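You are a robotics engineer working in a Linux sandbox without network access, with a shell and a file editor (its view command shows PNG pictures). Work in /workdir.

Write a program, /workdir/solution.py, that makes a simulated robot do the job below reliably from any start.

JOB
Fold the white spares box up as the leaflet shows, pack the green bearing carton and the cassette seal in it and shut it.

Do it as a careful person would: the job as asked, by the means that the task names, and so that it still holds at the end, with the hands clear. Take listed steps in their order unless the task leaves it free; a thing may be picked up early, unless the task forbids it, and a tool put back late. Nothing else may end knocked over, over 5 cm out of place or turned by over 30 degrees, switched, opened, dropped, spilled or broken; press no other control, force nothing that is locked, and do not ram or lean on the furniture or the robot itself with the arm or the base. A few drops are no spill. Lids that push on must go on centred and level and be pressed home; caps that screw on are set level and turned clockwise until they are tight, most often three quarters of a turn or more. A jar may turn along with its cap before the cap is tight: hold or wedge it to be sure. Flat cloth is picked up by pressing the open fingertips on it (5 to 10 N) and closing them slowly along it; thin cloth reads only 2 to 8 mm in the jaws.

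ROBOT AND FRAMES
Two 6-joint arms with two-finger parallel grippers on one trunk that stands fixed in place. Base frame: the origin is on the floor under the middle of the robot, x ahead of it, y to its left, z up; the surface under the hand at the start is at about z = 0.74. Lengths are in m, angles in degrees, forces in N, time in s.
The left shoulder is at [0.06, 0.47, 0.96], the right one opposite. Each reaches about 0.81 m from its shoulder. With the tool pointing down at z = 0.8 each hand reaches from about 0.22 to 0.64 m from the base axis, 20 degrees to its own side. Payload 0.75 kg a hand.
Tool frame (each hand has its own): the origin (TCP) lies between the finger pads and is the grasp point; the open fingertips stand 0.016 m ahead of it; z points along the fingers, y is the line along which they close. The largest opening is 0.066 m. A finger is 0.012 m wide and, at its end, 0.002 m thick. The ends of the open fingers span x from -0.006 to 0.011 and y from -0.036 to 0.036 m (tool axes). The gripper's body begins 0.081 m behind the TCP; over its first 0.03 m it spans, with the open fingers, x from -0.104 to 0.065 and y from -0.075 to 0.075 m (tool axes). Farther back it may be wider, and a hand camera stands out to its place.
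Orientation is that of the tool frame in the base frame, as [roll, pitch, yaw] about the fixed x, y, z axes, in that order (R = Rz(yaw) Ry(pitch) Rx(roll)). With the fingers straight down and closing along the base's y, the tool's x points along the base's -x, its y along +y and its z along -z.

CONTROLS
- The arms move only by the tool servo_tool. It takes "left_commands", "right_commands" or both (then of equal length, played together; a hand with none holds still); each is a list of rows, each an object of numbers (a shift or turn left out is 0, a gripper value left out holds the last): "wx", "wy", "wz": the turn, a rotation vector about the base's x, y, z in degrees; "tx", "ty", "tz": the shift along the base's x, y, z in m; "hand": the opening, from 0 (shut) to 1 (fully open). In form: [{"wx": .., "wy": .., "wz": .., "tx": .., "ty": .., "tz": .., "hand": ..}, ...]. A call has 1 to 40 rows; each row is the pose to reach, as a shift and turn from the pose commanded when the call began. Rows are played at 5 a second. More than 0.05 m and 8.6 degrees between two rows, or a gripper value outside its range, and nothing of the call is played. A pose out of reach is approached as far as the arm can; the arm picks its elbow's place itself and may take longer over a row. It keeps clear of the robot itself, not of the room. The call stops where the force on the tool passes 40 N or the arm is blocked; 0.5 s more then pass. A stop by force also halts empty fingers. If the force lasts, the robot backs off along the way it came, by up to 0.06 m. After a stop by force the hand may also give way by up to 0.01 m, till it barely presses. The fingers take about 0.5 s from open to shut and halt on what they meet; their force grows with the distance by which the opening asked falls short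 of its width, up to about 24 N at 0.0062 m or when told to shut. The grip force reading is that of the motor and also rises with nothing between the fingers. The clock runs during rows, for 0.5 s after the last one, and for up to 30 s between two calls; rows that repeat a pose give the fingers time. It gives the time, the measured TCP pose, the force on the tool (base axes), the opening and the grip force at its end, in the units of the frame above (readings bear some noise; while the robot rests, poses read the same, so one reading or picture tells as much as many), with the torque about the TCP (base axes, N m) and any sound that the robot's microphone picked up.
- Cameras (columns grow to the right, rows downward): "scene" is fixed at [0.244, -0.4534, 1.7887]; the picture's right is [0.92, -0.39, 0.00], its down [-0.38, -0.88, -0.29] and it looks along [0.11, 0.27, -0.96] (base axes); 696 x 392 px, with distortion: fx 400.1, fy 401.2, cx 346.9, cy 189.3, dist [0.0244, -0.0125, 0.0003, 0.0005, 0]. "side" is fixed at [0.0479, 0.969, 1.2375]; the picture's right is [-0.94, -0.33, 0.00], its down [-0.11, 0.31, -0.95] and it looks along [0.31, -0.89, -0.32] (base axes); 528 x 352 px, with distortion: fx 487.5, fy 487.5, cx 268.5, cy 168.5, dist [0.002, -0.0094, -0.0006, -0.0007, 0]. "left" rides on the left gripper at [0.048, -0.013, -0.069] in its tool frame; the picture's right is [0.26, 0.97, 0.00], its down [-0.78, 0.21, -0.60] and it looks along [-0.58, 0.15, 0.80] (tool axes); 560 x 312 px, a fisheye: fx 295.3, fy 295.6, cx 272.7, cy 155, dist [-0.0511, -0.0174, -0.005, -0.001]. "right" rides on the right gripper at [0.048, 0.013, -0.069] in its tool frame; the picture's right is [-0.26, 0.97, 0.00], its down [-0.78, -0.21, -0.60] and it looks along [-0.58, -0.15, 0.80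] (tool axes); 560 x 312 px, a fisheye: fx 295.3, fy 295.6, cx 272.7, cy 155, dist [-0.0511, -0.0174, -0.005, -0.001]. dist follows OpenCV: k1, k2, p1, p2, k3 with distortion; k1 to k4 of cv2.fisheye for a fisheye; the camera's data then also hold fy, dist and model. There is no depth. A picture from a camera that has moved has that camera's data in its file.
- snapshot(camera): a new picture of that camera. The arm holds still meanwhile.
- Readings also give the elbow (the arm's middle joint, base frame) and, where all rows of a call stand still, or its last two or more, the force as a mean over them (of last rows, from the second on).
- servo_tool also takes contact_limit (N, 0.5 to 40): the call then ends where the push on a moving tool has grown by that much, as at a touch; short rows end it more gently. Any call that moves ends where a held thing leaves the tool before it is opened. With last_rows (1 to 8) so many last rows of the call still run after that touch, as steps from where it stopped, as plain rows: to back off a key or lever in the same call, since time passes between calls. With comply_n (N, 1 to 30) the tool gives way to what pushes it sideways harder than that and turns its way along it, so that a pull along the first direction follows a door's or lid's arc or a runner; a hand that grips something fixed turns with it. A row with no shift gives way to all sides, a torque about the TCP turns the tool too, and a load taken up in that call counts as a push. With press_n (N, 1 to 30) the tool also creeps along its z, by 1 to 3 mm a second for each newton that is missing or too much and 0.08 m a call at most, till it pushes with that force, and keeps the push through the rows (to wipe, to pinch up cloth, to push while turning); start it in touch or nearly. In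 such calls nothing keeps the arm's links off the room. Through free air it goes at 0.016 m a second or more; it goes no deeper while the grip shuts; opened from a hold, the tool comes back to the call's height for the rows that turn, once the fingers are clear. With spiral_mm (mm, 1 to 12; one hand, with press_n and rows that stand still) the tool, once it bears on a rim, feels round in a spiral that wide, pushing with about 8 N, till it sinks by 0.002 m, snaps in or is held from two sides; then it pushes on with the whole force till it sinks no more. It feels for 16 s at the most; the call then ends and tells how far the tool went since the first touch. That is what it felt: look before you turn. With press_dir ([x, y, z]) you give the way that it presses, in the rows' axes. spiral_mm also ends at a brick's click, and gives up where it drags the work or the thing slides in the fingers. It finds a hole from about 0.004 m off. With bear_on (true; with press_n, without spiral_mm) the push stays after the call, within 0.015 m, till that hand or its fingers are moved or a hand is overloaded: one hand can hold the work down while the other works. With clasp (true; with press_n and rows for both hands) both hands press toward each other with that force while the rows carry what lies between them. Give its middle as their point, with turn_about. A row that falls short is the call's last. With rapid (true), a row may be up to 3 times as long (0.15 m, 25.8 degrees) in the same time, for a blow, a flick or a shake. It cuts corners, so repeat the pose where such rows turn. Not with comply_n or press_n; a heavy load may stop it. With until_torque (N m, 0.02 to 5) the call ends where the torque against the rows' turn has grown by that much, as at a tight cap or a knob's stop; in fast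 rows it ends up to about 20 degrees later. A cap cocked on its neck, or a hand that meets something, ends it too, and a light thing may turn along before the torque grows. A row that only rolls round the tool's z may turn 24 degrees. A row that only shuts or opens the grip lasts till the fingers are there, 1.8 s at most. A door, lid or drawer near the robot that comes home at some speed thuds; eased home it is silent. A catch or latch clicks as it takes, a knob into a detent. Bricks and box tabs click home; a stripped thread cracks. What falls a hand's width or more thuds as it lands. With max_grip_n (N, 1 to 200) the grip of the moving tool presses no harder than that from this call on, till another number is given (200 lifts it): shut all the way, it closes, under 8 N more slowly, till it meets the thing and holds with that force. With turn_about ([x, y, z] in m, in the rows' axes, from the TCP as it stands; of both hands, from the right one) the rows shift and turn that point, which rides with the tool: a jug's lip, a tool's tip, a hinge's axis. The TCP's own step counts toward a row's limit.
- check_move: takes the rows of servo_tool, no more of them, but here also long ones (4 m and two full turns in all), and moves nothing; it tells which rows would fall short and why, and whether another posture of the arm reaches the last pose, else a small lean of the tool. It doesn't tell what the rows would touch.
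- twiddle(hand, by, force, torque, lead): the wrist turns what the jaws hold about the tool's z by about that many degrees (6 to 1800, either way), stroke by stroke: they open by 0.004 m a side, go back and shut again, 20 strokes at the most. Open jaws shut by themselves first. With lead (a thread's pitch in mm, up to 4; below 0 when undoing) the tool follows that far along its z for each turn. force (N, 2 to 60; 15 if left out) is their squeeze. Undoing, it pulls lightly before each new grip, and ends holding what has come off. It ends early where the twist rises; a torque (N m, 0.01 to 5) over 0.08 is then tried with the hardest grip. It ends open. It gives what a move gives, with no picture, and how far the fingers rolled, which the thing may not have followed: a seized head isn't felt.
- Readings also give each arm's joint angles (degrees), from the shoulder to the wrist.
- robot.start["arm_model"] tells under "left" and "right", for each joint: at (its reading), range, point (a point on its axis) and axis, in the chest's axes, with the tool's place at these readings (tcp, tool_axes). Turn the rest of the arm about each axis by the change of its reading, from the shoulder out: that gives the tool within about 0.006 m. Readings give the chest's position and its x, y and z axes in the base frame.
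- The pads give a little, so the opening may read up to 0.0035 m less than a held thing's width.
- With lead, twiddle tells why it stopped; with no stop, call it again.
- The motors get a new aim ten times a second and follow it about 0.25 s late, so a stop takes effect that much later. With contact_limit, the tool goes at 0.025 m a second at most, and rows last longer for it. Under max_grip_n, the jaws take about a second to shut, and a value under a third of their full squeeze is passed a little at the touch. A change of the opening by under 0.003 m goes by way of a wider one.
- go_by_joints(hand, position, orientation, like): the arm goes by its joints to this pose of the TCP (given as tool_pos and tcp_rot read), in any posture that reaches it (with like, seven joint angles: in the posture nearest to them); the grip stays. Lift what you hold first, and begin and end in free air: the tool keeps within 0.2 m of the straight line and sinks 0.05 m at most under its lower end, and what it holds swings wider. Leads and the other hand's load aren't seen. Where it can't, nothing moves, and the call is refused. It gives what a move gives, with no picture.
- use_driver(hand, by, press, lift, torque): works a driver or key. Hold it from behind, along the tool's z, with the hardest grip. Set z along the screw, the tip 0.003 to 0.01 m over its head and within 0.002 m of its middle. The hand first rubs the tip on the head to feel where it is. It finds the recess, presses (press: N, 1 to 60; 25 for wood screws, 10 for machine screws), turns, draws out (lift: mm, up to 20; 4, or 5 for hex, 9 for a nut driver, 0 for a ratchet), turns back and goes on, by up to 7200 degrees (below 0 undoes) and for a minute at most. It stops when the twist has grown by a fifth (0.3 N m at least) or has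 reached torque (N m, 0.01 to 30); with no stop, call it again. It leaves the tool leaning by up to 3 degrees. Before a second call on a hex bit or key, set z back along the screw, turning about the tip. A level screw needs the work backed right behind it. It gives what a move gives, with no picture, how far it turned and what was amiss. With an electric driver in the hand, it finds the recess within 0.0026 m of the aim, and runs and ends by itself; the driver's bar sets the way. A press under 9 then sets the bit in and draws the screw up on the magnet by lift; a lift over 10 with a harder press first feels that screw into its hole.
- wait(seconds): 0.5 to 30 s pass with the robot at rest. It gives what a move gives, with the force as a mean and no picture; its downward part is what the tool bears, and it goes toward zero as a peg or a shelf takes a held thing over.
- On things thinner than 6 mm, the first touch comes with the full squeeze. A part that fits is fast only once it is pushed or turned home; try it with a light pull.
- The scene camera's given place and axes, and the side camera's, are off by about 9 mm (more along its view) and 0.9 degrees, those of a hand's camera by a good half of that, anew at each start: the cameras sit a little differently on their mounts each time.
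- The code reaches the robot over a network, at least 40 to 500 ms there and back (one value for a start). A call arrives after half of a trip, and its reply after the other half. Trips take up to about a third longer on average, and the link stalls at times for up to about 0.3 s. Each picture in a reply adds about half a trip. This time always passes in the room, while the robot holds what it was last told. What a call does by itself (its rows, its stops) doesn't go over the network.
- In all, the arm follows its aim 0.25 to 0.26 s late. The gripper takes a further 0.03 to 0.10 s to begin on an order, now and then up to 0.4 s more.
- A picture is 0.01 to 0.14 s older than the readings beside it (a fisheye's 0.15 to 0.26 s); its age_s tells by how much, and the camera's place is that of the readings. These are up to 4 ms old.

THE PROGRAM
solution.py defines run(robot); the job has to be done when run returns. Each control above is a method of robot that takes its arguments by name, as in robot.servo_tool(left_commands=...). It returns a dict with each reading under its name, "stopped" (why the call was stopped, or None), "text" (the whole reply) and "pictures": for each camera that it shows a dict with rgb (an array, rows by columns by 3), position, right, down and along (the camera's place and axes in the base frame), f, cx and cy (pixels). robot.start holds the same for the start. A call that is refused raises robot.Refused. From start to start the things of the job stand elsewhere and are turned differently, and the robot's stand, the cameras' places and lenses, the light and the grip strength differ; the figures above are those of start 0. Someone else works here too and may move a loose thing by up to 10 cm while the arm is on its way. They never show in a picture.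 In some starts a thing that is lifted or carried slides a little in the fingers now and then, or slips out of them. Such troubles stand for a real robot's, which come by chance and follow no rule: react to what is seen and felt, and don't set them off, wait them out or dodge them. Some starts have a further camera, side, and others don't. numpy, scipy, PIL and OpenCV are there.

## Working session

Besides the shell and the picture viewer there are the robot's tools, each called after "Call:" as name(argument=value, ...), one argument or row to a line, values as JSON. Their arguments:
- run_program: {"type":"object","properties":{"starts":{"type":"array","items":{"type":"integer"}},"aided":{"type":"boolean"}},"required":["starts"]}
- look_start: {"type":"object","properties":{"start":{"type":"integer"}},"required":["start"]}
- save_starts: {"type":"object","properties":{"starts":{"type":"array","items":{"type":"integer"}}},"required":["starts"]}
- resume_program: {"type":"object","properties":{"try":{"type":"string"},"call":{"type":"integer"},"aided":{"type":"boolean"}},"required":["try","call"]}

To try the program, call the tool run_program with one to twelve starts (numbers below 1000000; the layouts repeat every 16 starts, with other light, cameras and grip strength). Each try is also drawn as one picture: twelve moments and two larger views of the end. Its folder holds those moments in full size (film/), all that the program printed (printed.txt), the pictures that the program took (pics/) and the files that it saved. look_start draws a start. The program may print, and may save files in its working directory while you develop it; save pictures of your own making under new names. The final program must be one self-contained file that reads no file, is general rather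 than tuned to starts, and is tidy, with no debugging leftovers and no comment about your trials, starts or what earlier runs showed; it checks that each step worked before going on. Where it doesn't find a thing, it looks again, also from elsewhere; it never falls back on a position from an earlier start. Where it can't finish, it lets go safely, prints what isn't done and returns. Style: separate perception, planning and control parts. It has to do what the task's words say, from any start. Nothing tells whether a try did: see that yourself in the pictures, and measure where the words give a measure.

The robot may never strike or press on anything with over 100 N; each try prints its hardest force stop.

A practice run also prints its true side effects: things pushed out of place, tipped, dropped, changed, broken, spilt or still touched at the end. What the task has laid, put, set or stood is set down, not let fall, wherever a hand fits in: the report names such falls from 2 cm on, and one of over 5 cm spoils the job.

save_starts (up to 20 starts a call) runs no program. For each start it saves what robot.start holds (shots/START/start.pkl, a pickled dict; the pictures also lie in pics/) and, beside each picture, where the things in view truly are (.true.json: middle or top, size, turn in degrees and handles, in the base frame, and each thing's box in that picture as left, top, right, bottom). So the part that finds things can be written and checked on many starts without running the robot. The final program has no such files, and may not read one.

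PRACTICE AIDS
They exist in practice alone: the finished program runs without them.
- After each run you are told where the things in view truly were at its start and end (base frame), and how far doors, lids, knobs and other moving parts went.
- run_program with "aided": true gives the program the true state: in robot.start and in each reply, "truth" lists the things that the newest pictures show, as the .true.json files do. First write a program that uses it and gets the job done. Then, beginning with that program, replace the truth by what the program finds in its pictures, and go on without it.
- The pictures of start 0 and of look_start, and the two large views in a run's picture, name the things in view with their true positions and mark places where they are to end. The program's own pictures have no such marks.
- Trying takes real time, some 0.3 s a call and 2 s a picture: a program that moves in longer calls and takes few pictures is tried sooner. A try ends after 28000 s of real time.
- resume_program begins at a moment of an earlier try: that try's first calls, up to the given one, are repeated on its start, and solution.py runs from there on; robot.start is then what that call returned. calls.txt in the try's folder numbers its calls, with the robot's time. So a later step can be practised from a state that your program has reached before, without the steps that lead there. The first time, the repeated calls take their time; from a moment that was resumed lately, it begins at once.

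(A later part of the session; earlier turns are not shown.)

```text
truly, parts that move: white spares box right side turns from 90 (shut) to 0 (open) degrees: 0 at the start, 0 to 145.3 on the way, 89.6 at the end; white spares box right front ear turns from 90 (shut) to 0 (open) degrees: -0 at the start, -21.2 to 126.8 on the way, 89.6 at the end; white spares box right back ear turns from 90 (shut) to 0 (open) degrees: 0 at the start, -21.6 to 141.6 on the way, 89.4 at the end; white spares box front wall turns from 90 (shut) to 0 (open) degrees: -0 at the start, -1.8 to 91 on the way, 89.5 at the end; white spares box wall top turns from 90 (shut) to 0 (open) degrees: -0 at the start, -0.2 to 91.7 on the way, 89.5 at the end; white spares box back wall turns from 90 (shut) to 0 (open) degrees: -0 at the start, -1.8 to 90.5 on the way, 87.6 at the end; white spares box inner wall turns from 90 (shut) to 0 (open) degrees: 0 at the start, 0 to 120.7 on the way, 90.3 at the end; white spares box left side turns from 90 (shut) to 0 (open) degrees: 0 at the start, 0 to 143.9 on the way, 89.6 at the end
The box is folded, packed and shut.

start 103: the program ran to its end; ended at 1280 s after 469 calls; force stops 0; side effects: none; picture: runs/067_start103/film.png
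truly, at the start (base frame, m): white spares box middle [0.389, -0.094, 0.741], turned 180.0 degrees; green bearing carton middle [0.58, 0.174, 0.754], turned 51.0 degrees; white spares box inside top [0.389, -0.096, 0.743], turned 180.0 degrees; cassette seal middle [0.509, 0.238, 0.752], turned -132.0 degrees; white spares box inner wall middle [0.391, 0.089, 0.741], turned to 0.0 degrees (shut 90.0, open 0.0); white spares box wall top middle [0.39, 0.061, 0.741], turned to -0.0 degrees (shut 90.0, open 0.0); white spares box right side middle [0.267, -0.093, 0.741], turned to 0.0 degrees (shut 90.0, open 0.0); white spares box front wall middle [0.39, 0.033, 0.741], turned to -0.0 degrees (shut 90.0, open 0.0); blue order tray middle [0.545, 0.206, 0.746], turned 48.0 degrees; white spares box right front ear middle [0.269, 0.034, 0.741], turned to -0.0 degrees (shut 90.0, open 0.0); white spares box right back ear middle [0.267, -0.219, 0.741], turned to 0.0 degrees (shut 90.0, open 0.0); white spares box left front ear middle [0.512, 0.032, 0.741], turned to -0.0 degrees (shut 90.0, open 0.0); white spares box back wall middle [0.388, -0.221, 0.741], turned to -0.0 degrees (shut 90.0, open 0.0); white spares box left side middle [0.511, -0.095, 0.741], turned to 0.0 degrees (shut 90.0, open 0.0); white spares box left back ear middle [0.51, -0.221, 0.741], turned to 0.0 degrees (shut 90.0, open 0.0); white spares box right lid wing middle [0.275, -0.345, 0.741], turned to 0.0 degrees (shut 90.0, open 0.0)
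truly, at the end (base frame, m): white spares box middle [0.299, 0.22, 0.741], turned -162.0 degrees; green bearing carton middle [0.58, 0.174, 0.754], turned 51.0 degrees; white spares box inside top [0.299, 0.218, 0.743], turned -162.0 degrees; cassette seal middle [0.509, 0.238, 0.752], turned -132.0 degrees; teal t-shirt middle [0.423, 0.552, 0.794], its own corners (two of the hem, then the upper outer ends) [[0.483, 0.559, 0.746], [0.472, 0.585, 0.745], [0.504, 0.553, 0.758], [0.461, 0.648, 0.783]], the middle of its top edge [0.403, 0.602, 0.848], 10% lying open; white spares box wall top middle [0.269, 0.314, 0.792], turned to 81.6 degrees (shut 90.0, open 0.0); white spares box left front ear middle [0.334, 0.334, 0.767], turned to 89.6 degrees (shut 90.0, open 0.0); white spares box front wall middle [0.268, 0.317, 0.767], turned to 89.5 degrees (shut 90.0, open 0.0); white spares box inner wall middle [0.27, 0.31, 0.768], turned to 97.5 degrees (shut 90.0, open 0.0); white spares box right front ear middle [0.204, 0.293, 0.767], turned to 89.6 degrees (shut 90.0, open 0.0); grey laundry tote middle [0.53, 0.54, 0.782], turned 180.0 degrees; white spares box left side middle [0.391, 0.249, 0.767], turned to 88.8 degrees (shut 90.0, open 0.0); red t-shirt middle [0.64, 0.531, 0.796], its own corners (two of the hem, then the upper outer ends) [[0.701, 0.468, 0.745], [0.694, 0.515, 0.746], [0.643, 0.65, 0.745], [0.736, 0.531, 0.745]], the middle of its top edge [0.634, 0.598, 0.817], 12% lying open; white spares box right side middle [0.206, 0.191, 0.767], turned to 88.8 degrees (shut 90.0, open 0.0); orange cloth middle [0.611, -0.698, 0.758], its own corners [[0.595, -0.716, 0.741], [0.55, -0.639, 0.741], [0.63, -0.608, 0.741], [0.65, -0.773, 0.741]], 26% lying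 open
truly, parts that move: white spares box inner wall turns from 90 (shut) to 0 (open) degrees: 0 at the start, 0 to 115.3 on the way, 97.5 at the end; white spares box wall top turns from 90 (shut) to 0 (open) degrees: -0 at the start, -0.2 to 81.7 on the way, 81.6 at the end; white spares box right side turns from 90 (shut) to 0 (open) degrees: 0 at the start, 0 to 143 on the way, 88.8 at the end; white spares box front wall turns from 90 (shut) to 0 (open) degrees: -0 at the start, -2.3 to 92 on the way, 89.5 at the end; white spares box right front ear turns from 90 (shut) to 0 (open) degrees: -0 at the start, -14.6 to 127.9 on the way, 89.6 at the end; white spares box right back ear turns from 90 (shut) to 0 (open) degrees: 0 at the start, -14.9 to 141.7 on the way, 85.5 at the end; white spares box left front ear turns from 90 (shut) to 0 (open) degrees: -0 at the start, -13.5 to 128.2 on the way, 89.6 at the end; white spares box back wall turns from 90 (shut) to 0 (open) degrees: -0 at the start, -0.6 to 84.4 on the way, 28.6 at the end
setback: the box is not where it was
setback: the right hand finds no posture with enough room
setback: the right hand finds no posture with enough room
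setback: the right hand finds no posture with enough room
setback: the right hand finds no posture with enough room
setback: the right hand finds no posture with enough room
setback: the right hand finds no posture with enough room
setback: the right hand finds no posture with enough room
setback: the right hand finds no posture with enough room
setback: the right hand finds no posture with enough room
setback: the right hand finds no posture with enough room
setback: the right hand finds no posture with enough room
setback: the right hand finds no posture with enough room
setback: the right hand finds no posture with enough room
setback: the right hand finds no posture with enough room
setback: the right hand finds no posture with enough room
setback: the right hand finds no posture with enough room
setback: the right hand finds no posture with enough room
setback: the right hand finds no posture with enough room
setback: the right hand finds no posture with enough room
setback: the right hand finds no posture with enough room
setback: the right hand finds no posture with enough room
setback: the right hand finds no posture with enough room
setback: the right hand finds no posture with enough room
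setback: the right hand finds no posture with enough room
setback: the right hand finds no posture with enough room
setback: the right hand finds no posture with enough room
setback: the right hand finds no posture with enough room
setback: the right hand finds no posture with enough room
setback: the right hand finds no posture with enough room
setback: the right hand finds no posture with enough room
setback: the right hand finds no posture with enough room
setback: the right hand finds no posture with enough room
setback: the right hand finds no posture with enough room
setback: the right hand finds no posture with enough room
setback: the right hand finds no posture with enough room
setback: the right hand finds no posture with enough room
setback: the right hand finds no posture with enough room
setback: the right hand finds no posture with enough room
setback: the right hand finds no posture with enough room
Stopped: 10 tries were not enough to fold in the far wing. Not done: fold in the far wing; fold in the near wing; fold in the flap; pack the bearing carton; pack the cassette seal; shut the lid.

start 104: the program ran to its end; ended at 2072 s after 730 calls; force stops 0; side effects: none; picture: runs/067_start104/film.png
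truly, at the start (base frame, m): white spares box middle [0.447, -0.102, 0.741], turned 179.0 degrees; green bearing carton middle [0.63, 0.25, 0.754], turned 57.0 degrees; white spares box inside top [0.447, -0.104, 0.743], turned 179.0 degrees; cassette seal middle [0.553, 0.307, 0.752], turned -126.0 degrees; white spares box right side middle [0.326, -0.101, 0.741], turned to 0.0 degrees (shut 90.0, open 0.0); white spares box right front ear middle [0.327, 0.026, 0.741], turned to -0.0 degrees (shut 90.0, open 0.0); white spares box right back ear middle [0.325, -0.227, 0.741], turned to 0.0 degrees (shut 90.0, open 0.0); white spares box inner wall middle [0.449, 0.081, 0.741], turned to 0.0 degrees (shut 90.0, open 0.0); white spares box front wall middle [0.448, 0.024, 0.741], turned to -0.0 degrees (shut 90.0, open 0.0); white spares box wall top middle [0.449, 0.053, 0.741], turned to -0.0 degrees (shut 90.0, open 0.0); white spares box back wall middle [0.446, -0.229, 0.741], turned to -0.0 degrees (shut 90.0, open 0.0); white spares box right lid wing middle [0.333, -0.353, 0.741], turned to 0.0 degrees (shut 90.0, open 0.0); white spares box left side middle [0.569, -0.103, 0.741], turned to 0.0 degrees (shut 90.0, open 0.0); blue order tray middle [0.591, 0.278, 0.746], turned 54.0 degrees; white spares box left front ear middle [0.57, 0.024, 0.741], turned to -0.0 degrees (shut 90.0, open 0.0); white spares box lid middle [0.445, -0.351, 0.741], turned to 0.0 degrees (shut 90.0, open 0.0)
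truly, at the end (base frame, m): white spares box middle [0.341, -0.133, 0.741], turned -160.0 degrees; green bearing carton middle [0.363, -0.144, 0.753], turned 21.0 degrees; white spares box inside top [0.342, -0.135, 0.743], turned -160.0 degrees; cassette seal middle [0.304, -0.094, 0.751], turned -178.0 degrees; teal t-shirt middle [0.473, 0.602, 0.794], its own corners (two of the hem, then the upper outer ends) [[0.533, 0.609, 0.746], [0.522, 0.635, 0.745], [0.554, 0.603, 0.758], [0.511, 0.698, 0.783]], the middle of its top edge [0.453, 0.652, 0.848], 10% lying open; white spares box right back ear middle [0.31, -0.249, 0.767], turned to 89.7 degrees (shut 90.0, open 0.0); grey laundry tote middle [0.58, 0.59, 0.782], turned 180.0 degrees; white spares box back wall middle [0.376, -0.229, 0.767], turned to 87.6 degrees (shut 90.0, open 0.0); white spares box right lid wing middle [0.256, -0.169, 0.769], turned to 87.9 degrees (shut 90.0, open 0.0)
truly, parts that move: white spares box right side turns from 90 (shut) to 0 (open) degrees: 0 at the start, 0 to 144 on the way, 89.5 at the end; white spares box right front ear turns from 90 (shut) to 0 (open) degrees: -0 at the start, -17.9 to 123.1 on the way, 89.6 at the end; white spares box right back ear turns from 90 (shut) to 0 (open) degrees: 0 at the start, -18.3 to 134.9 on the way, 89.7 at the end; white spares box inner wall turns from 90 (shut) to 0 (open) degrees: 0 at the start, 0 to 121 on the way, 98.1 at the end; white spares box front wall turns from 90 (shut) to 0 (open) degrees: -0 at the start, -1.9 to 91.2 on the way, 89.5 at the end; white spares box wall top turns from 90 (shut) to 0 (open) degrees: -0 at the start, -23.1 to 82.1 on the way, 81.1 at the end; white spares box back wall turns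 from 90 (shut) to 0 (open) degrees: -0 at the start, -2.7 to 90.5 on the way, 87.6 at the end; white spares box right lid wing turns from 90 (shut) to 0 (open) degrees: 0 at the start, 0 to 146.3 on the way, 87.9 at the end
setback: stopped in row 3 (left hand): the held thing left the tool; the commanded pose is now the measured one
setback: a pose is out of reach
The box is folded, packed and shut.

start 105: the program ran to its end; ended at 1668 s after 553 calls; force stops 0; side effects: none; picture: runs/067_start105/film.png
truly, at the start (base frame, m): white spares box middle [0.45, -0.102, 0.741], turned 170.0 degrees; green bearing carton middle [0.541, 0.289, 0.754], turned 96.0 degrees; white spares box inside top [0.45, -0.104, 0.743], turned 170.0 degrees; cassette seal middle [0.445, 0.284, 0.752], turned -87.0 degrees; white spares box right side middle [0.331, -0.08, 0.741], turned to 0.0 degrees (shut 90.0, open 0.0); blue order tray middle [0.493, 0.287, 0.746], turned 93.0 degrees; white spares box right back ear middle [0.308, -0.204, 0.741], turned to 0.0 degrees (shut 90.0, open 0.0); white spares box right front ear middle [0.354, 0.045, 0.741], turned to -0.0 degrees (shut 90.0, open 0.0); white spares box back wall middle [0.427, -0.227, 0.741], turned to -0.0 degrees (shut 90.0, open 0.0); white spares box front wall middle [0.473, 0.023, 0.741], turned to -0.0 degrees (shut 90.0, open 0.0); white spares box wall top middle [0.478, 0.051, 0.741], turned to -0.0 degrees (shut 90.0, open 0.0); white spares box inner wall middle [0.483, 0.078, 0.741], turned to 0.0 degrees (shut 90.0, open 0.0); white spares box left side middle [0.57, -0.124, 0.741], turned to 0.0 degrees (shut 90.0, open 0.0); white spares box right lid wing middle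 [0.295, -0.329, 0.741], turned to 0.0 degrees (shut 90.0, open 0.0); teal t-shirt middle [0.472, 0.603, 0.794], its own corners (two of the hem, then the upper outer ends) [[0.532, 0.609, 0.746], [0.521, 0.635, 0.745], [0.553, 0.603, 0.758], [0.511, 0.698, 0.783]], the middle of its top edge [0.453, 0.652, 0.848], 10% lying open; white spares box left back ear middle [0.547, -0.248, 0.741], turned to 0.0 degrees (shut 90.0, open 0.0)
truly, at the end (base frame, m): white spares box middle [0.362, -0.113, 0.741], turned -161.0 degrees; green bearing carton middle [0.386, -0.114, 0.753], turned 49.0 degrees; white spares box inside top [0.362, -0.115, 0.743], turned -161.0 degrees; cassette seal middle [0.328, -0.075, 0.751], turned -101.0 degrees; teal t-shirt middle [0.472, 0.603, 0.794], its own corners (two of the hem, then the upper outer ends) [[0.532, 0.609, 0.746], [0.521, 0.635, 0.745], [0.553, 0.603, 0.758], [0.511, 0.698, 0.783]], the middle of its top edge [0.453, 0.652, 0.848], 10% lying open; grey laundry tote middle [0.58, 0.59, 0.782], turned -180.0 degrees; white spares box right back ear middle [0.329, -0.229, 0.767], turned to 89.4 degrees (shut 90.0, open 0.0); blue order tray middle [0.493, 0.287, 0.746], turned 93.0 degrees; white spares box back wall middle [0.395, -0.21, 0.767], turned to 87.6 degrees (shut 90.0, open 0.0)
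truly, parts that move: white spares box right side turns from 90 (shut) to 0 (open) degrees: 0 at the start, 0 to 143.3 on the way, 89.6 at the end; white spares box right back ear turns from 90 (shut) to 0 (open) degrees: 0 at the start, -16.3 to 141.5 on the way, 89.4 at the end; white spares box right front ear turns from 90 (shut) to 0 (open) degrees: -0 at the start, -15.9 to 127.6 on the way, 89.6 at the end; white spares box back wall turns from 90 (shut) to 0 (open) degrees: -0 at the start, -1.3 to 90.5 on the way, 87.6 at the end; white spares box front wall turns from 90 (shut) to 0 (open) degrees: -0 at the start, -0.8 to 92.4 on the way, 89.4 at the end; white spares box wall top turns from 90 (shut) to 0 (open) degrees: -0 at the start, -0.2 to 86.7 on the way, 85.6 at the end; white spares box inner wall turns from 90 (shut) to 0 (open) degrees: 0 at the start, 0 to 120.4 on the way, 93.5 at the end; white spares box left side turns from 90 (shut) to 0 (open) degrees: 0 at the start, 0 to 142.2 on the way, 89.6 at the end
The box is folded, packed and shut.

start 106: the program ran to its end; ended at 1696 s after 518 calls; force stops 0; side effects: none; picture: runs/067_start106/film.png
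truly, at the start (base frame, m): white spares box middle [0.402, -0.127, 0.741], turned -173.0 degrees; green bearing carton middle [0.475, 0.177, 0.754], turned -71.0 degrees; white spares box inside top [0.403, -0.129, 0.743], turned -173.0 degrees; cassette seal middle [0.567, 0.203, 0.752], turned 106.0 degrees; white spares box inner wall middle [0.38, 0.054, 0.741], turned to 0.0 degrees (shut 90.0, open 0.0); white spares box right side middle [0.282, -0.142, 0.741], turned to 0.0 degrees (shut 90.0, open 0.0); white spares box wall top middle [0.384, 0.027, 0.741], turned to -0.0 degrees (shut 90.0, open 0.0); white spares box front wall middle [0.387, -0.001, 0.741], turned to -0.0 degrees (shut 90.0, open 0.0); white spares box right front ear middle [0.266, -0.015, 0.741], turned to -0.0 degrees (shut 90.0, open 0.0); white spares box right back ear middle [0.297, -0.267, 0.741], turned to 0.0 degrees (shut 90.0, open 0.0); white spares box back wall middle [0.418, -0.253, 0.741], turned to -0.0 degrees (shut 90.0, open 0.0); white spares box left front ear middle [0.508, 0.014, 0.741], turned to -0.0 degrees (shut 90.0, open 0.0); blue order tray middle [0.521, 0.19, 0.746], turned -74.0 degrees; white spares box left side middle [0.523, -0.113, 0.741], turned to 0.0 degrees (shut 90.0, open 0.0); white spares box left back ear middle [0.538, -0.238, 0.741], turned to 0.0 degrees (shut 90.0, open 0.0); white spares box right lid wing middle [0.322, -0.391, 0.741], turned to 0.0 degrees (shut 90.0, open 0.0)
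truly, at the end (base frame, m): white spares box middle [0.342, -0.12, 0.741], turned -160.0 degrees; green bearing carton middle [0.366, -0.134, 0.753], turned -57.0 degrees; white spares box inside top [0.342, -0.121, 0.743], turned -160.0 degrees; cassette seal middle [0.308, -0.08, 0.751], turned 63.0 degrees; teal t-shirt middle [0.423, 0.552, 0.794], its own corners (two of the hem, then the upper outer ends) [[0.483, 0.559, 0.746], [0.472, 0.585, 0.745], [0.504, 0.553, 0.758], [0.461, 0.648, 0.783]], the middle of its top edge [0.403, 0.602, 0.848], 10% lying open; grey laundry tote middle [0.53, 0.54, 0.782], turned 180.0 degrees; white spares box right back ear middle [0.311, -0.235, 0.767], turned to 89.6 degrees (shut 90.0, open 0.0); white spares box back wall middle [0.377, -0.216, 0.767], turned to 87.6 degrees (shut 90.0, open 0.0); red t-shirt middle [0.64, 0.531, 0.796], its own corners (two of the hem, then the upper outer ends) [[0.701, 0.468, 0.745], [0.694, 0.515, 0.746], [0.643, 0.65, 0.745], [0.736, 0.531, 0.745]], the middle of its top edge [0.634, 0.598, 0.817], 12% lying open; orange cloth middle [0.611, -0.698, 0.758], its own corners [[0.595, -0.716, 0.741], [0.55, -0.639, 0.741], [0.63, -0.608, 0.741], [0.65, -0.773, 0.741]], 26% lying open
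truly, parts that move: white spares box inner wall turns from 90 (shut) to 0 (open) degrees: 0 at the start, 0 to 117.5 on the way, 91.7 at the end; white spares box right side turns from 90 (shut) to 0 (open) degrees: 0 at the start, 0 to 143.5 on the way, 89.6 at the end; white spares box wall top turns from 90 (shut) to 0 (open) degrees: -0 at the start, -0.2 to 88.3 on the way, 87.5 at the end; white spares box front wall turns from 90 (shut) to 0 (open) degrees: -0 at the start, -1.5 to 91 on the way, 89.4 at the end; white spares box right front ear turns from 90 (shut) to 0 (open) degrees: -0 at the start, -16.3 to 128 on the way, 89.6 at the end; white spares box right back ear turns from 90 (shut) to 0 (open) degrees: 0 at the start, -16.7 to 141.3 on the way, 89.6 at the end; white spares box back wall turns from 90 (shut) to 0 (open) degrees: -0 at the start, -0.9 to 90.5 on the way, 87.6 at the end; white spares box left front ear turns from 90 (shut) to 0 (open) degrees: -0 at the start, -15.4 to 128.2 on the way, 89.6 at the end
The box is folded, packed and shut.

start 107: the program ran to its end; ended at 1739 s after 589 calls; force stops 0; side effects: none; picture: runs/067_start107/film.png
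truly, at the start (base frame, m): white spares box middle [0.476, -0.253, 0.741], turned 171.0 degrees; green bearing carton middle [0.411, 0.088, 0.754], turned -12.0 degrees; white spares box inside top [0.475, -0.254, 0.743], turned 171.0 degrees; cassette seal middle [0.436, 0.18, 0.752], turned 165.0 degrees; white spares box right side middle [0.356, -0.233, 0.741], turned to 0.0 degrees (shut 90.0, open 0.0); white spares box back wall middle [0.455, -0.378, 0.741], turned to -0.0 degrees (shut 90.0, open 0.0); white spares box right back ear middle [0.335, -0.357, 0.741], turned to 0.0 degrees (shut 90.0, open 0.0); white spares box front wall middle [0.496, -0.128, 0.741], turned to -0.0 degrees (shut 90.0, open 0.0); white spares box right front ear middle [0.377, -0.107, 0.741], turned to -0.0 degrees (shut 90.0, open 0.0); white spares box wall top middle [0.501, -0.1, 0.741], turned to -0.0 degrees (shut 90.0, open 0.0); white spares box left side middle [0.596, -0.273, 0.741], turned to 0.0 degrees (shut 90.0, open 0.0); white spares box inner wall middle [0.506, -0.072, 0.741], turned to 0.0 degrees (shut 90.0, open 0.0); white spares box left back ear middle [0.575, -0.397, 0.741], turned to 0.0 degrees (shut 90.0, open 0.0); white spares box left front ear middle [0.616, -0.147, 0.741], turned to -0.0 degrees (shut 90.0, open 0.0); blue order tray middle [0.423, 0.134, 0.746], turned -15.0 degrees; white spares box lid middle [0.435, -0.498, 0.741], turned to 0.0 degrees (shut 90.0, open 0.0)
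truly, at the end (base frame, m): white spares box middle [0.347, -0.133, 0.741], turned -160.0 degrees; green bearing carton middle [0.37, -0.145, 0.753], turned -55.0 degrees; white spares box inside top [0.348, -0.134, 0.743], turned -160.0 degrees; cassette seal middle [0.308, -0.092, 0.751], turned 132.0 degrees; teal t-shirt middle [0.423, 0.452, 0.794], its own corners (two of the hem, then the upper outer ends) [[0.483, 0.459, 0.746], [0.472, 0.485, 0.745], [0.504, 0.453, 0.758], [0.461, 0.548, 0.783]], the middle of its top edge [0.403, 0.502, 0.848], 10% lying open; grey laundry tote middle [0.53, 0.44, 0.782], turned 180.0 degrees; white spares box right back ear middle [0.316, -0.249, 0.767], turned to 89.6 degrees (shut 90.0, open 0.0); white spares box back wall middle [0.382, -0.229, 0.767], turned to 87.6 degrees (shut 90.0, open 0.0); red t-shirt middle [0.64, 0.431, 0.796], its own corners (two of the hem, then the upper outer ends) [[0.701, 0.368, 0.745], [0.694, 0.415, 0.746], [0.643, 0.55, 0.745], [0.736, 0.431, 0.745]], the middle of its top edge [0.634, 0.498, 0.817], 12% lying open; white spares box right lid wing middle [0.263, -0.168, 0.769], turned to 92.1 degrees (shut 90.0, open 0.0)
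truly, parts that move: white spares box right side turns from 90 (shut) to 0 (open) degrees: 0 at the start, 0 to 142.8 on the way, 89.5 at the end; white spares box back wall turns from 90 (shut) to 0 (open) degrees: -0 at the start, -0.8 to 90.5 on the way, 87.6 at the end; white spares box right back ear turns from 90 (shut) to 0 (open) degrees: 0 at the start, -14.6 to 141.2 on the way, 89.6 at the end; white spares box front wall turns from 90 (shut) to 0 (open) degrees: -0 at the start, -1.5 to 91.9 on the way, 89.4 at the end; white spares box right front ear turns from 90 (shut) to 0 (open) degrees: -0 at the start, -14.3 to 127.6 on the way, 89.6 at the end; white spares box wall top turns from 90 (shut) to 0 (open) degrees: -0 at the start, -0.2 to 86.1 on the way, 85.3 at the end; white spares box left side turns from 90 (shut) to 0 (open) degrees: 0 at the start, 0 to 143 on the way, 89.5 at the end; white spares box inner wall turns from 90 (shut) to 0 (open) degrees: 0 at the start, 0 to 110.3 on the way, 93.8 at the end
The box is folded, packed and shut.

start 108: the program ran to its end; ended at 2042 s after 620 calls; force stops 1, the hardest at 40 N; side effects: none; picture: runs/067_start108/film.png
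truly, at the start (base frame, m): white spares box middle [0.446, -0.098, 0.741], turned -178.0 degrees; green bearing carton middle [0.545, 0.205, 0.754], turned 103.0 degrees; white spares box inside top [0.446, -0.1, 0.743], turned -178.0 degrees; cassette seal middle [0.45, 0.188, 0.752], turned -80.0 degrees; white spares box right side middle [0.325, -0.102, 0.741], turned to 0.0 degrees (shut 90.0, open 0.0); blue order tray middle [0.497, 0.196, 0.746], turned 100.0 degrees; white spares box inner wall middle [0.441, 0.085, 0.741], turned to 0.0 degrees (shut 90.0, open 0.0); white spares box right back ear middle [0.329, -0.228, 0.741], turned to 0.0 degrees (shut 90.0, open 0.0); white spares box wall top middle [0.442, 0.057, 0.741], turned to -0.0 degrees (shut 90.0, open 0.0); white spares box right front ear middle [0.321, 0.025, 0.741], turned to -0.0 degrees (shut 90.0, open 0.0); white spares box back wall middle [0.45, -0.225, 0.741], turned to -0.0 degrees (shut 90.0, open 0.0); white spares box front wall middle [0.442, 0.028, 0.741], turned to -0.0 degrees (shut 90.0, open 0.0); white spares box right lid wing middle [0.343, -0.353, 0.741], turned to 0.0 degrees (shut 90.0, open 0.0); white spares box left front ear middle [0.564, 0.033, 0.741], turned to -0.0 degrees (shut 90.0, open 0.0); white spares box left side middle [0.568, -0.094, 0.741], turned to 0.0 degrees (shut 90.0, open 0.0); white spares box lid middle [0.454, -0.346, 0.741], turned to 0.0 degrees (shut 90.0, open 0.0)
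truly, at the end (base frame, m): white spares box middle [0.345, -0.133, 0.741], turned -160.0 degrees; green bearing carton middle [0.367, -0.145, 0.753], turned 35.0 degrees; white spares box inside top [0.345, -0.134, 0.743], turned -160.0 degrees; cassette seal middle [0.309, -0.092, 0.751], turned -113.0 degrees; teal t-shirt middle [0.473, 0.502, 0.794], its own corners (two of the hem, then the upper outer ends) [[0.533, 0.509, 0.746], [0.522, 0.535, 0.745], [0.554, 0.503, 0.758], [0.511, 0.598, 0.783]], the middle of its top edge [0.453, 0.552, 0.848], 10% lying open; white spares box right back ear middle [0.314, -0.249, 0.767], turned to 89.6 degrees (shut 90.0, open 0.0); grey laundry tote middle [0.58, 0.49, 0.782], turned 180.0 degrees; white spares box back wall middle [0.38, -0.229, 0.767], turned to 87.6 degrees (shut 90.0, open 0.0)
truly, parts that move: white spares box right side turns from 90 (shut) to 0 (open) degrees: 0 at the start, 0 to 144.4 on the way, 89.6 at the end; white spares box inner wall turns from 90 (shut) to 0 (open) degrees: 0 at the start, 0 to 122.1 on the way, 94.9 at the end; white spares box right back ear turns from 90 (shut) to 0 (open) degrees: 0 at the start, -19.3 to 141 on the way, 89.6 at the end; white spares box wall top turns from 90 (shut) to 0 (open) degrees: -0 at the start, -0.2 to 85.3 on the way, 84.3 at the end; white spares box right front ear turns from 90 (shut) to 0 (open) degrees: -0 at the start, -18.9 to 127.4 on the way, 89.6 at the end; white spares box back wall turns from 90 (shut) to 0 (open) degrees: -0 at the start, -1.2 to 90.5 on the way, 87.6 at the end; white spares box front wall turns from 90 (shut) to 0 (open) degrees: -0 at the start, -0.9 to 91.8 on the way, 89.5 at the end; white spares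 box right lid wing turns from 90 (shut) to 0 (open) degrees: 0 at the start, 0 to 145.9 on the way, 87.9 at the end
setback: stopped in row 3 (left hand): the held thing left the tool; the commanded pose is now the measured one
setback: stopped in row 2 (right hand): the force on the tool passed its limit at 40 N (the readings are from after the stop); the commanded pose is now the measured one
The box is folded, packed and shut.

start 109: the program ran to its end; ended at 1576 s after 585 calls; force stops 0; side effects: none; picture: runs/067_start109/film.png
truly, at the start (base frame, m): white spares box middle [0.493, -0.195, 0.741], turned -162.0 degrees; green bearing carton middle [0.456, 0.095, 0.754], turned -37.0 degrees; white spares box inside top [0.494, -0.197, 0.743], turned -162.0 degrees; cassette seal middle [0.518, 0.168, 0.752], turned 140.0 degrees; white spares box right side middle [0.377, -0.233, 0.741], turned to 0.0 degrees (shut 90.0, open 0.0); white spares box right front ear middle [0.338, -0.111, 0.741], turned to -0.0 degrees (shut 90.0, open 0.0); blue order tray middle [0.487, 0.131, 0.746], turned -40.0 degrees; white spares box front wall middle [0.454, -0.075, 0.741], turned to -0.0 degrees (shut 90.0, open 0.0); white spares box right back ear middle [0.416, -0.353, 0.741], turned to 0.0 degrees (shut 90.0, open 0.0); white spares box inner wall middle [0.437, -0.021, 0.741], turned to 0.0 degrees (shut 90.0, open 0.0); white spares box wall top middle [0.445, -0.048, 0.741], turned to -0.0 degrees (shut 90.0, open 0.0); white spares box back wall middle [0.532, -0.316, 0.741], turned to -0.0 degrees (shut 90.0, open 0.0); white spares box left side middle [0.609, -0.158, 0.741], turned to 0.0 degrees (shut 90.0, open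 0.0); white spares box left front ear middle [0.57, -0.037, 0.741], turned to -0.0 degrees (shut 90.0, open 0.0); white spares box right lid wing middle [0.464, -0.469, 0.741], turned to 0.0 degrees (shut 90.0, open 0.0); white spares box left back ear middle [0.647, -0.278, 0.741], turned to 0.0 degrees (shut 90.0, open 0.0)
truly, at the end (base frame, m): white spares box middle [0.391, -0.109, 0.741], turned -161.0 degrees; green bearing carton middle [0.415, -0.124, 0.753], turned 33.0 degrees; white spares box inside top [0.391, -0.111, 0.743], turned -161.0 degrees; cassette seal middle [0.354, -0.069, 0.751], turned 101.0 degrees; teal t-shirt middle [0.523, 0.452, 0.794], its own corners (two of the hem, then the upper outer ends) [[0.583, 0.459, 0.746], [0.572, 0.485, 0.745], [0.604, 0.453, 0.758], [0.561, 0.548, 0.783]], the middle of its top edge [0.503, 0.502, 0.848], 10% lying open; white spares box right back ear middle [0.358, -0.224, 0.767], turned to 89.5 degrees (shut 90.0, open 0.0); white spares box back wall middle [0.424, -0.206, 0.767], turned to 87.6 degrees (shut 90.0, open 0.0)
truly, parts that move: white spares box right side turns from 90 (shut) to 0 (open) degrees: 0 at the start, -0.1 to 143.7 on the way, 89.6 at the end; white spares box right front ear turns from 90 (shut) to 0 (open) degrees: -0 at the start, -17.1 to 123 on the way, 89.6 at the end; white spares box front wall turns from 90 (shut) to 0 (open) degrees: -0 at the start, -2.5 to 91.9 on the way, 89.4 at the end; white spares box right back ear turns from 90 (shut) to 0 (open) degrees: 0 at the start, -17.4 to 136.9 on the way, 89.5 at the end; white spares box inner wall turns from 90 (shut) to 0 (open) degrees: 0 at the start, 0 to 111.3 on the way, 91.4 at the end;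 white spares box wall top turns from 90 (shut) to 0 (open) degrees: -0 at the start, -0.2 to 88.6 on the way, 87.8 at the end; white spares box back wall turns from 90 (shut) to 0 (open) degrees: -0 at the start, -2.6 to 90.5 on the way, 87.6 at the end; white spares box left side turns from 90 (shut) to 0 (open) degrees: 0 at the start, -0.3 to 142.7 on the way, 89.6 at the end
The box is folded, packed and shut.

start 110: the program ran to its end; ended at 1471 s after 535 calls; force stops 0; side effects: none; picture: runs/067_start110/film.png
truly, at the start (base frame, m): white spares box middle [0.461, -0.232, 0.741], turned -169.0 degrees; green bearing carton middle [0.437, 0.081, 0.754], turned 61.0 degrees; white spares box inside top [0.461, -0.234, 0.743], turned -169.0 degrees; cassette seal middle [0.356, 0.131, 0.752], turned -122.0 degrees; white spares box back wall middle [0.485, -0.357, 0.741], turned to -0.0 degrees (shut 90.0, open 0.0); white spares box right back ear middle [0.365, -0.379, 0.741], turned to 0.0 degrees (shut 90.0, open 0.0); white spares box lid middle [0.507, -0.476, 0.741], turned to 0.0 degrees (shut 90.0, open 0.0); white spares box right lid wing middle [0.398, -0.5, 0.741], turned to 0.0 degrees (shut 90.0, open 0.0); white spares box right side middle [0.341, -0.255, 0.741], turned to 0.0 degrees (shut 90.0, open 0.0); white spares box left back ear middle [0.604, -0.333, 0.741], turned to 0.0 degrees (shut 90.0, open 0.0); white spares box left lid wing middle [0.618, -0.458, 0.741], turned to 0.0 degrees (shut 90.0, open 0.0); white spares box left side middle [0.58, -0.209, 0.741], turned to 0.0 degrees (shut 90.0, open 0.0); blue order tray middle [0.396, 0.106, 0.746], turned 58.0 degrees; white spares box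 lid flap middle [0.529, -0.591, 0.741], turned to 0.0 degrees (shut 90.0, open 0.0); white spares box front wall middle [0.437, -0.108, 0.741], turned to -0.0 degrees (shut 90.0, open 0.0); white spares box right front ear middle [0.317, -0.13, 0.741], turned to -0.0 degrees (shut 90.0, open 0.0)
truly, at the end (base frame, m): white spares box middle [0.344, -0.114, 0.741], turned -160.0 degrees; green bearing carton middle [0.368, -0.126, 0.753], turned 125.0 degrees; white spares box inside top [0.344, -0.115, 0.743], turned -160.0 degrees; cassette seal middle [0.307, -0.075, 0.751], turned -142.0 degrees; teal t-shirt middle [0.423, 0.452, 0.794], its own corners (two of the hem, then the upper outer ends) [[0.483, 0.459, 0.746], [0.472, 0.485, 0.745], [0.504, 0.453, 0.758], [0.461, 0.548, 0.783]], the middle of its top edge [0.403, 0.502, 0.848], 10% lying open; grey laundry tote middle [0.53, 0.44, 0.782], turned 180.0 degrees; white spares box right back ear middle [0.314, -0.23, 0.767], turned to 89.5 degrees (shut 90.0, open 0.0); white spares box back wall middle [0.379, -0.21, 0.767], turned to 87.6 degrees (shut 90.0, open 0.0); red t-shirt middle [0.64, 0.431, 0.796], its own corners (two of the hem, then the upper outer ends) [[0.701, 0.368, 0.745], [0.694, 0.415, 0.746], [0.643, 0.55, 0.745], [0.736, 0.431, 0.745]], the middle of its top edge [0.634, 0.498, 0.817], 12% lying open
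truly, parts that move: white spares box back wall turns from 90 (shut) to 0 (open) degrees: -0 at the start, -1.2 to 90.5 on the way, 87.6 at the end; white spares box right back ear turns from 90 (shut) to 0 (open) degrees: 0 at the start, -16.5 to 135.9 on the way, 89.5 at the end; white spares box lid turns from 90 (shut) to 0 (open) degrees: 0 at the start, -0.2 to 94.4 on the way, 94.4 at the end; white spares box right lid wing turns from 90 (shut) to 0 (open) degrees: 0 at the start, 0 to 148.2 on the way, 88.1 at the end; white spares box right side turns from 90 (shut) to 0 (open) degrees: 0 at the start, -0.1 to 143.4 on the way, 89.6 at the end; white spares box left back ear turns from 90 (shut) to 0 (open) degrees: 0 at the start, -18.1 to 141.3 on the way, 89.4 at the end; white spares box left lid wing turns from 90 (shut) to 0 (open) degrees: 0 at the start, 0 to 151.1 on the way, 89.7 at the end; white spares box left side turns from 90 (shut) to 0 (open) degrees: 0 at the start, 0 to 144 on the way, 89.6 at the end
The box is folded, packed and shut.

start 111: the program ran to its end; ended at 1743 s after 651 calls; force stops 0; side effects: none; picture: runs/067_start111/film.png
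truly, at the start (base frame, m): white spares box middle [0.452, -0.087, 0.741], turned 178.0 degrees; green bearing carton middle [0.61, 0.301, 0.754], turned 177.0 degrees; white spares box inside top [0.451, -0.089, 0.743], turned 178.0 degrees; cassette seal middle [0.601, 0.205, 0.752], turned -6.0 degrees; teal t-shirt middle [0.473, 0.602, 0.794], its own corners (two of the hem, then the upper outer ends) [[0.533, 0.609, 0.746], [0.522, 0.635, 0.745], [0.554, 0.603, 0.758], [0.511, 0.698, 0.783]], the middle of its top edge [0.453, 0.652, 0.848], 10% lying open; white spares box right side middle [0.33, -0.083, 0.741], turned to 0.0 degrees (shut 90.0, open 0.0); white spares box right back ear middle [0.325, -0.209, 0.741], turned to 0.0 degrees (shut 90.0, open 0.0); white spares box right front ear middle [0.335, 0.045, 0.741], turned to -0.0 degrees (shut 90.0, open 0.0); grey laundry tote middle [0.58, 0.59, 0.782], turned 180.0 degrees; white spares box back wall middle [0.447, -0.214, 0.741], turned to -0.0 degrees (shut 90.0, open 0.0); white spares box right lid wing middle [0.33, -0.334, 0.741], turned to 0.0 degrees (shut 90.0, open 0.0); white spares box front wall middle [0.456, 0.04, 0.741], turned to -0.0 degrees (shut 90.0, open 0.0); white spares box wall top middle [0.457, 0.068, 0.741], turned to -0.0 degrees (shut 90.0, open 0.0); white spares box inner wall middle [0.458, 0.096, 0.741], turned to 0.0 degrees (shut 90.0, open 0.0); white spares box lid middle [0.442, -0.335, 0.741], turned to 0.0 degrees (shut 90.0, open 0.0); white spares box left side middle [0.573, -0.092, 0.741], turned to 0.0 degrees (shut 90.0, open 0.0)
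truly, at the end (base frame, m): white spares box middle [0.381, -0.098, 0.741], turned -160.0 degrees; green bearing carton middle [0.406, -0.113, 0.753], turned 123.0 degrees; white spares box inside top [0.382, -0.1, 0.743], turned -160.0 degrees; cassette seal middle [0.346, -0.059, 0.751], turned -50.0 degrees; teal t-shirt middle [0.473, 0.602, 0.794], its own corners (two of the hem, then the upper outer ends) [[0.533, 0.609, 0.746], [0.522, 0.635, 0.745], [0.554, 0.603, 0.758], [0.511, 0.698, 0.783]], the middle of its top edge [0.453, 0.652, 0.848], 10% lying open; grey laundry tote middle [0.58, 0.59, 0.782], turned 180.0 degrees; white spares box right back ear middle [0.35, -0.214, 0.767], turned to 89.8 degrees (shut 90.0, open 0.0)
truly, parts that move: white spares box right side turns from 90 (shut) to 0 (open) degrees: 0 at the start, 0 to 144.8 on the way, 89.6 at the end; white spares box right back ear turns from 90 (shut) to 0 (open) degrees: 0 at the start, -20.3 to 141 on the way, 89.8 at the end; white spares box right front ear turns from 90 (shut) to 0 (open) degrees: -0 at the start, -19.9 to 126.7 on the way, 89.6 at the end; white spares box back wall turns from 90 (shut) to 0 (open) degrees: -0 at the start, -1.4 to 90.5 on the way, 87.7 at the end; white spares box right lid wing turns from 90 (shut) to 0 (open) degrees: 0 at the start, 0 to 147.8 on the way, 87.9 at the end; white spares box front wall turns from 90 (shut) to 0 (open) degrees: -0 at the start, -1.9 to 91.1 on the way, 89.5 at the end; white spares box wall top turns from 90 (shut) to 0 (open) degrees: -0 at the start, -0.2 to 83 on the way, 81.8 at the end; white spares box inner wall turns from 90 (shut) to 0 (open) degrees: 0 at the start, 0 to 122.2 on the way, 97.3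 at the end
setback: stopped in row 3 (left hand): the held thing left the tool; the commanded pose is now the measured one
setback: stopped in row 3 (left hand): the held thing left the tool; the commanded pose is now the measured one
The box is folded, packed and shut.
```

```bash
cd /workdir; cp solution.py tmp/final_067.py; ls runs/067_start103 runs/067_start103/film; ls runs/067_start103/pics | wc -l; sed -n 1,3p runs/067_start103/calls.txt | cut -c1-250
```

```text
runs/067_start103:
calls.txt
film
film.png
pics
printed.txt
solution.py

runs/067_start103/film:
00_0s.png
01_384s.png
02_618s.png
03_887s.png
04_1072s.png
05_1117s.png
06_1142s.png
07_1188s.png
08_1212s.png
09_1236s.png
10_1259s.png
11_1280s.png
326
1 4.0 s servo_tool
2 4.0 s snapshot
3 10.8 s servo_tool
```

View /workdir/runs/067_start103/film.png

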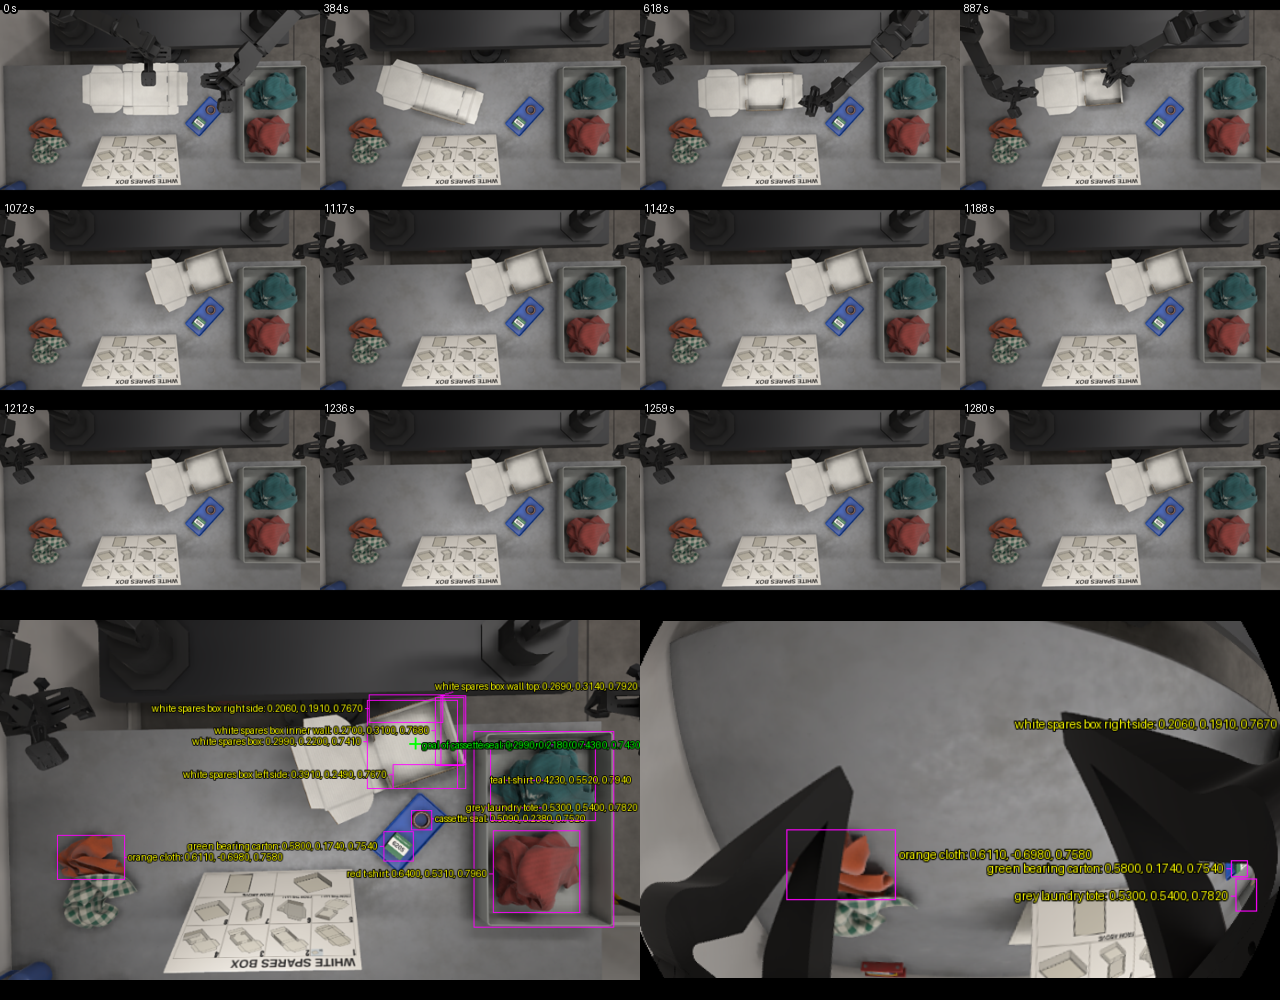

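```bash
cd /workdir/runs/067_start103; awk '$2>860 && $2<1085' calls.txt | tr '\n' ';' | sed 's/ s servo_tool/m/g; s/ s snapshot/P/g' | cut -c1-1500; echo; ls pics | grep png | tail -75 | tr '\n' ' '; cat pics/$(ls pics | grep scene.json | tail -1) | head -c 600
```

```text
307 860.6m;308 868.1m;309 868.1P;310 876.6m;311 876.7P;312 876.8P;313 878.3m;314 879.0m;315 879.8m;316 882.0m;317 882.7m;318 886.7m;319 886.8P;320 886.9P;321 888.3m;322 889.4m;323 890.8m;324 892.8m;325 901.5m;326 903.6m;327 905.4m;328 908.1m;329 916.0m;330 920.6m;331 920.6P;332 924.5m;333 924.6P;334 928.4m;335 936.7m;336 936.8P;337 936.9P;338 938.5m;339 939.4m;340 940.1m;341 940.8m;342 941.6m;343 943.7m;344 944.5m;345 949.8m;346 949.8P;347 949.9P;348 951.1m;349 959.7m;350 968.5m;351 969.2m;352 971.0m;353 973.7m;354 976.6m;355 984.5m;356 984.5P;357 989.8m;358 989.8P;359 999.8m;360 1004.3m;361 1004.4P;362 1011.7m;363 1019.0m;364 1019.1P;365 1019.2P;366 1027.2m;367 1027.3P;368 1036.3m;369 1036.3P;370 1045.8m;371 1047.6m;372 1047.7P;373 1048.0P;374 1048.3P;375 1057.3m;376 1058.8m;377 1058.9P;378 1062.5m;379 1062.5P;380 1070.8m;381 1070.9P;382 1071.2P;383 1071.6P;384 1071.9P;385 1080.9m;386 1082.5m;387 1082.5P;

345_scene.png 346_left.png 353_scene.png 354_right.png 365_scene.png 367_right.png 370_scene.png 371_left.png 380_scene.png 381_right.png 390_scene.png 392_right.png 395_right.png 398_scene.png 399_right.png 401_scene.png 403_right.png 406_scene.png 407_scene.png 408_scene.png 411_right.png 413_right.png 415_scene.png 416_scene.png 417_scene.png 418_scene.png 421_right.png 423_right.png 425_scene.png 426_scene.png 427_scene.png 428_scene.png 431_right.png 433_right.png 435_scene.png 436_scene.png 437_scene.png 438_scene.png 441_right.png 443_right.png 445_scene.png 446_scene.png 447_scene.png 448_scene.png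 451_right.png 453_right.png 455_scene.png 456_scene.png 457_scene.png 458_scene.png 461_right.png 463_right.png 465_scene.png 466_scene.png 467_scene.png 468_scene.png 471_right.png 473_right.png 475_scene.png 476_scene.png 477_scene.png 478_scene.png 481_right.png 484_scene.png 485_scene.png 486_scene.png 487_scene.png 490_right.png 492_right.png 494_scene.png 495_scene.png 496_scene.png 497_scene.png 500_right.png 502_right.png {"position": [0.4215, -0.0115, 1.7731], "right": [0.0, 0.9992, -0.0399], "down": [0.9999, 0.0006, 0.0162], "along": [0.0163, -0.0399, -0.9991], "f": 393.6, "cx": 346.9, "cy": 189.3, "fy": 394.7, "dist": [0.0244, -0.0125, 0.0003, 0.0005, 0], "model": "radial", "age_s": 0.037}
```

```bash
cd /workdir/tmp; cat > mont.py <<'E'
import sys,cv2,numpy as np,glob,os
d=sys.argv[1]; lo,hi=int(sys.argv[2]),int(sys.argv[3]); pat=sys.argv[4] if len(sys.argv)>4 else ''; cols=int(sys.argv[5]) if len(sys.argv)>5 else 3
fs=[f for f in sorted(glob.glob(f'/workdir/runs/{d}/pics/*.png')) if lo<=int(os.path.basename(f)[:3])<=hi and pat in f]
ims=[]
for f in fs:
    im=cv2.resize(cv2.imread(f),(1500//cols,int(1500//cols*.563)),interpolation=cv2.INTER_AREA); cv2.putText(im,os.path.basename(f)[:-4],(4,16),0,.55,(0,255,255),2); ims.append(im)
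ims+=[ims[0]*0]*(-len(ims)%cols)
cv2.imwrite('m.png',np.vstack([np.hstack(ims[i:i+cols]) for i in range(0,len(ims),cols)]))
E
python mont.py 067_start103 365 406
```

```text
(no output)
```

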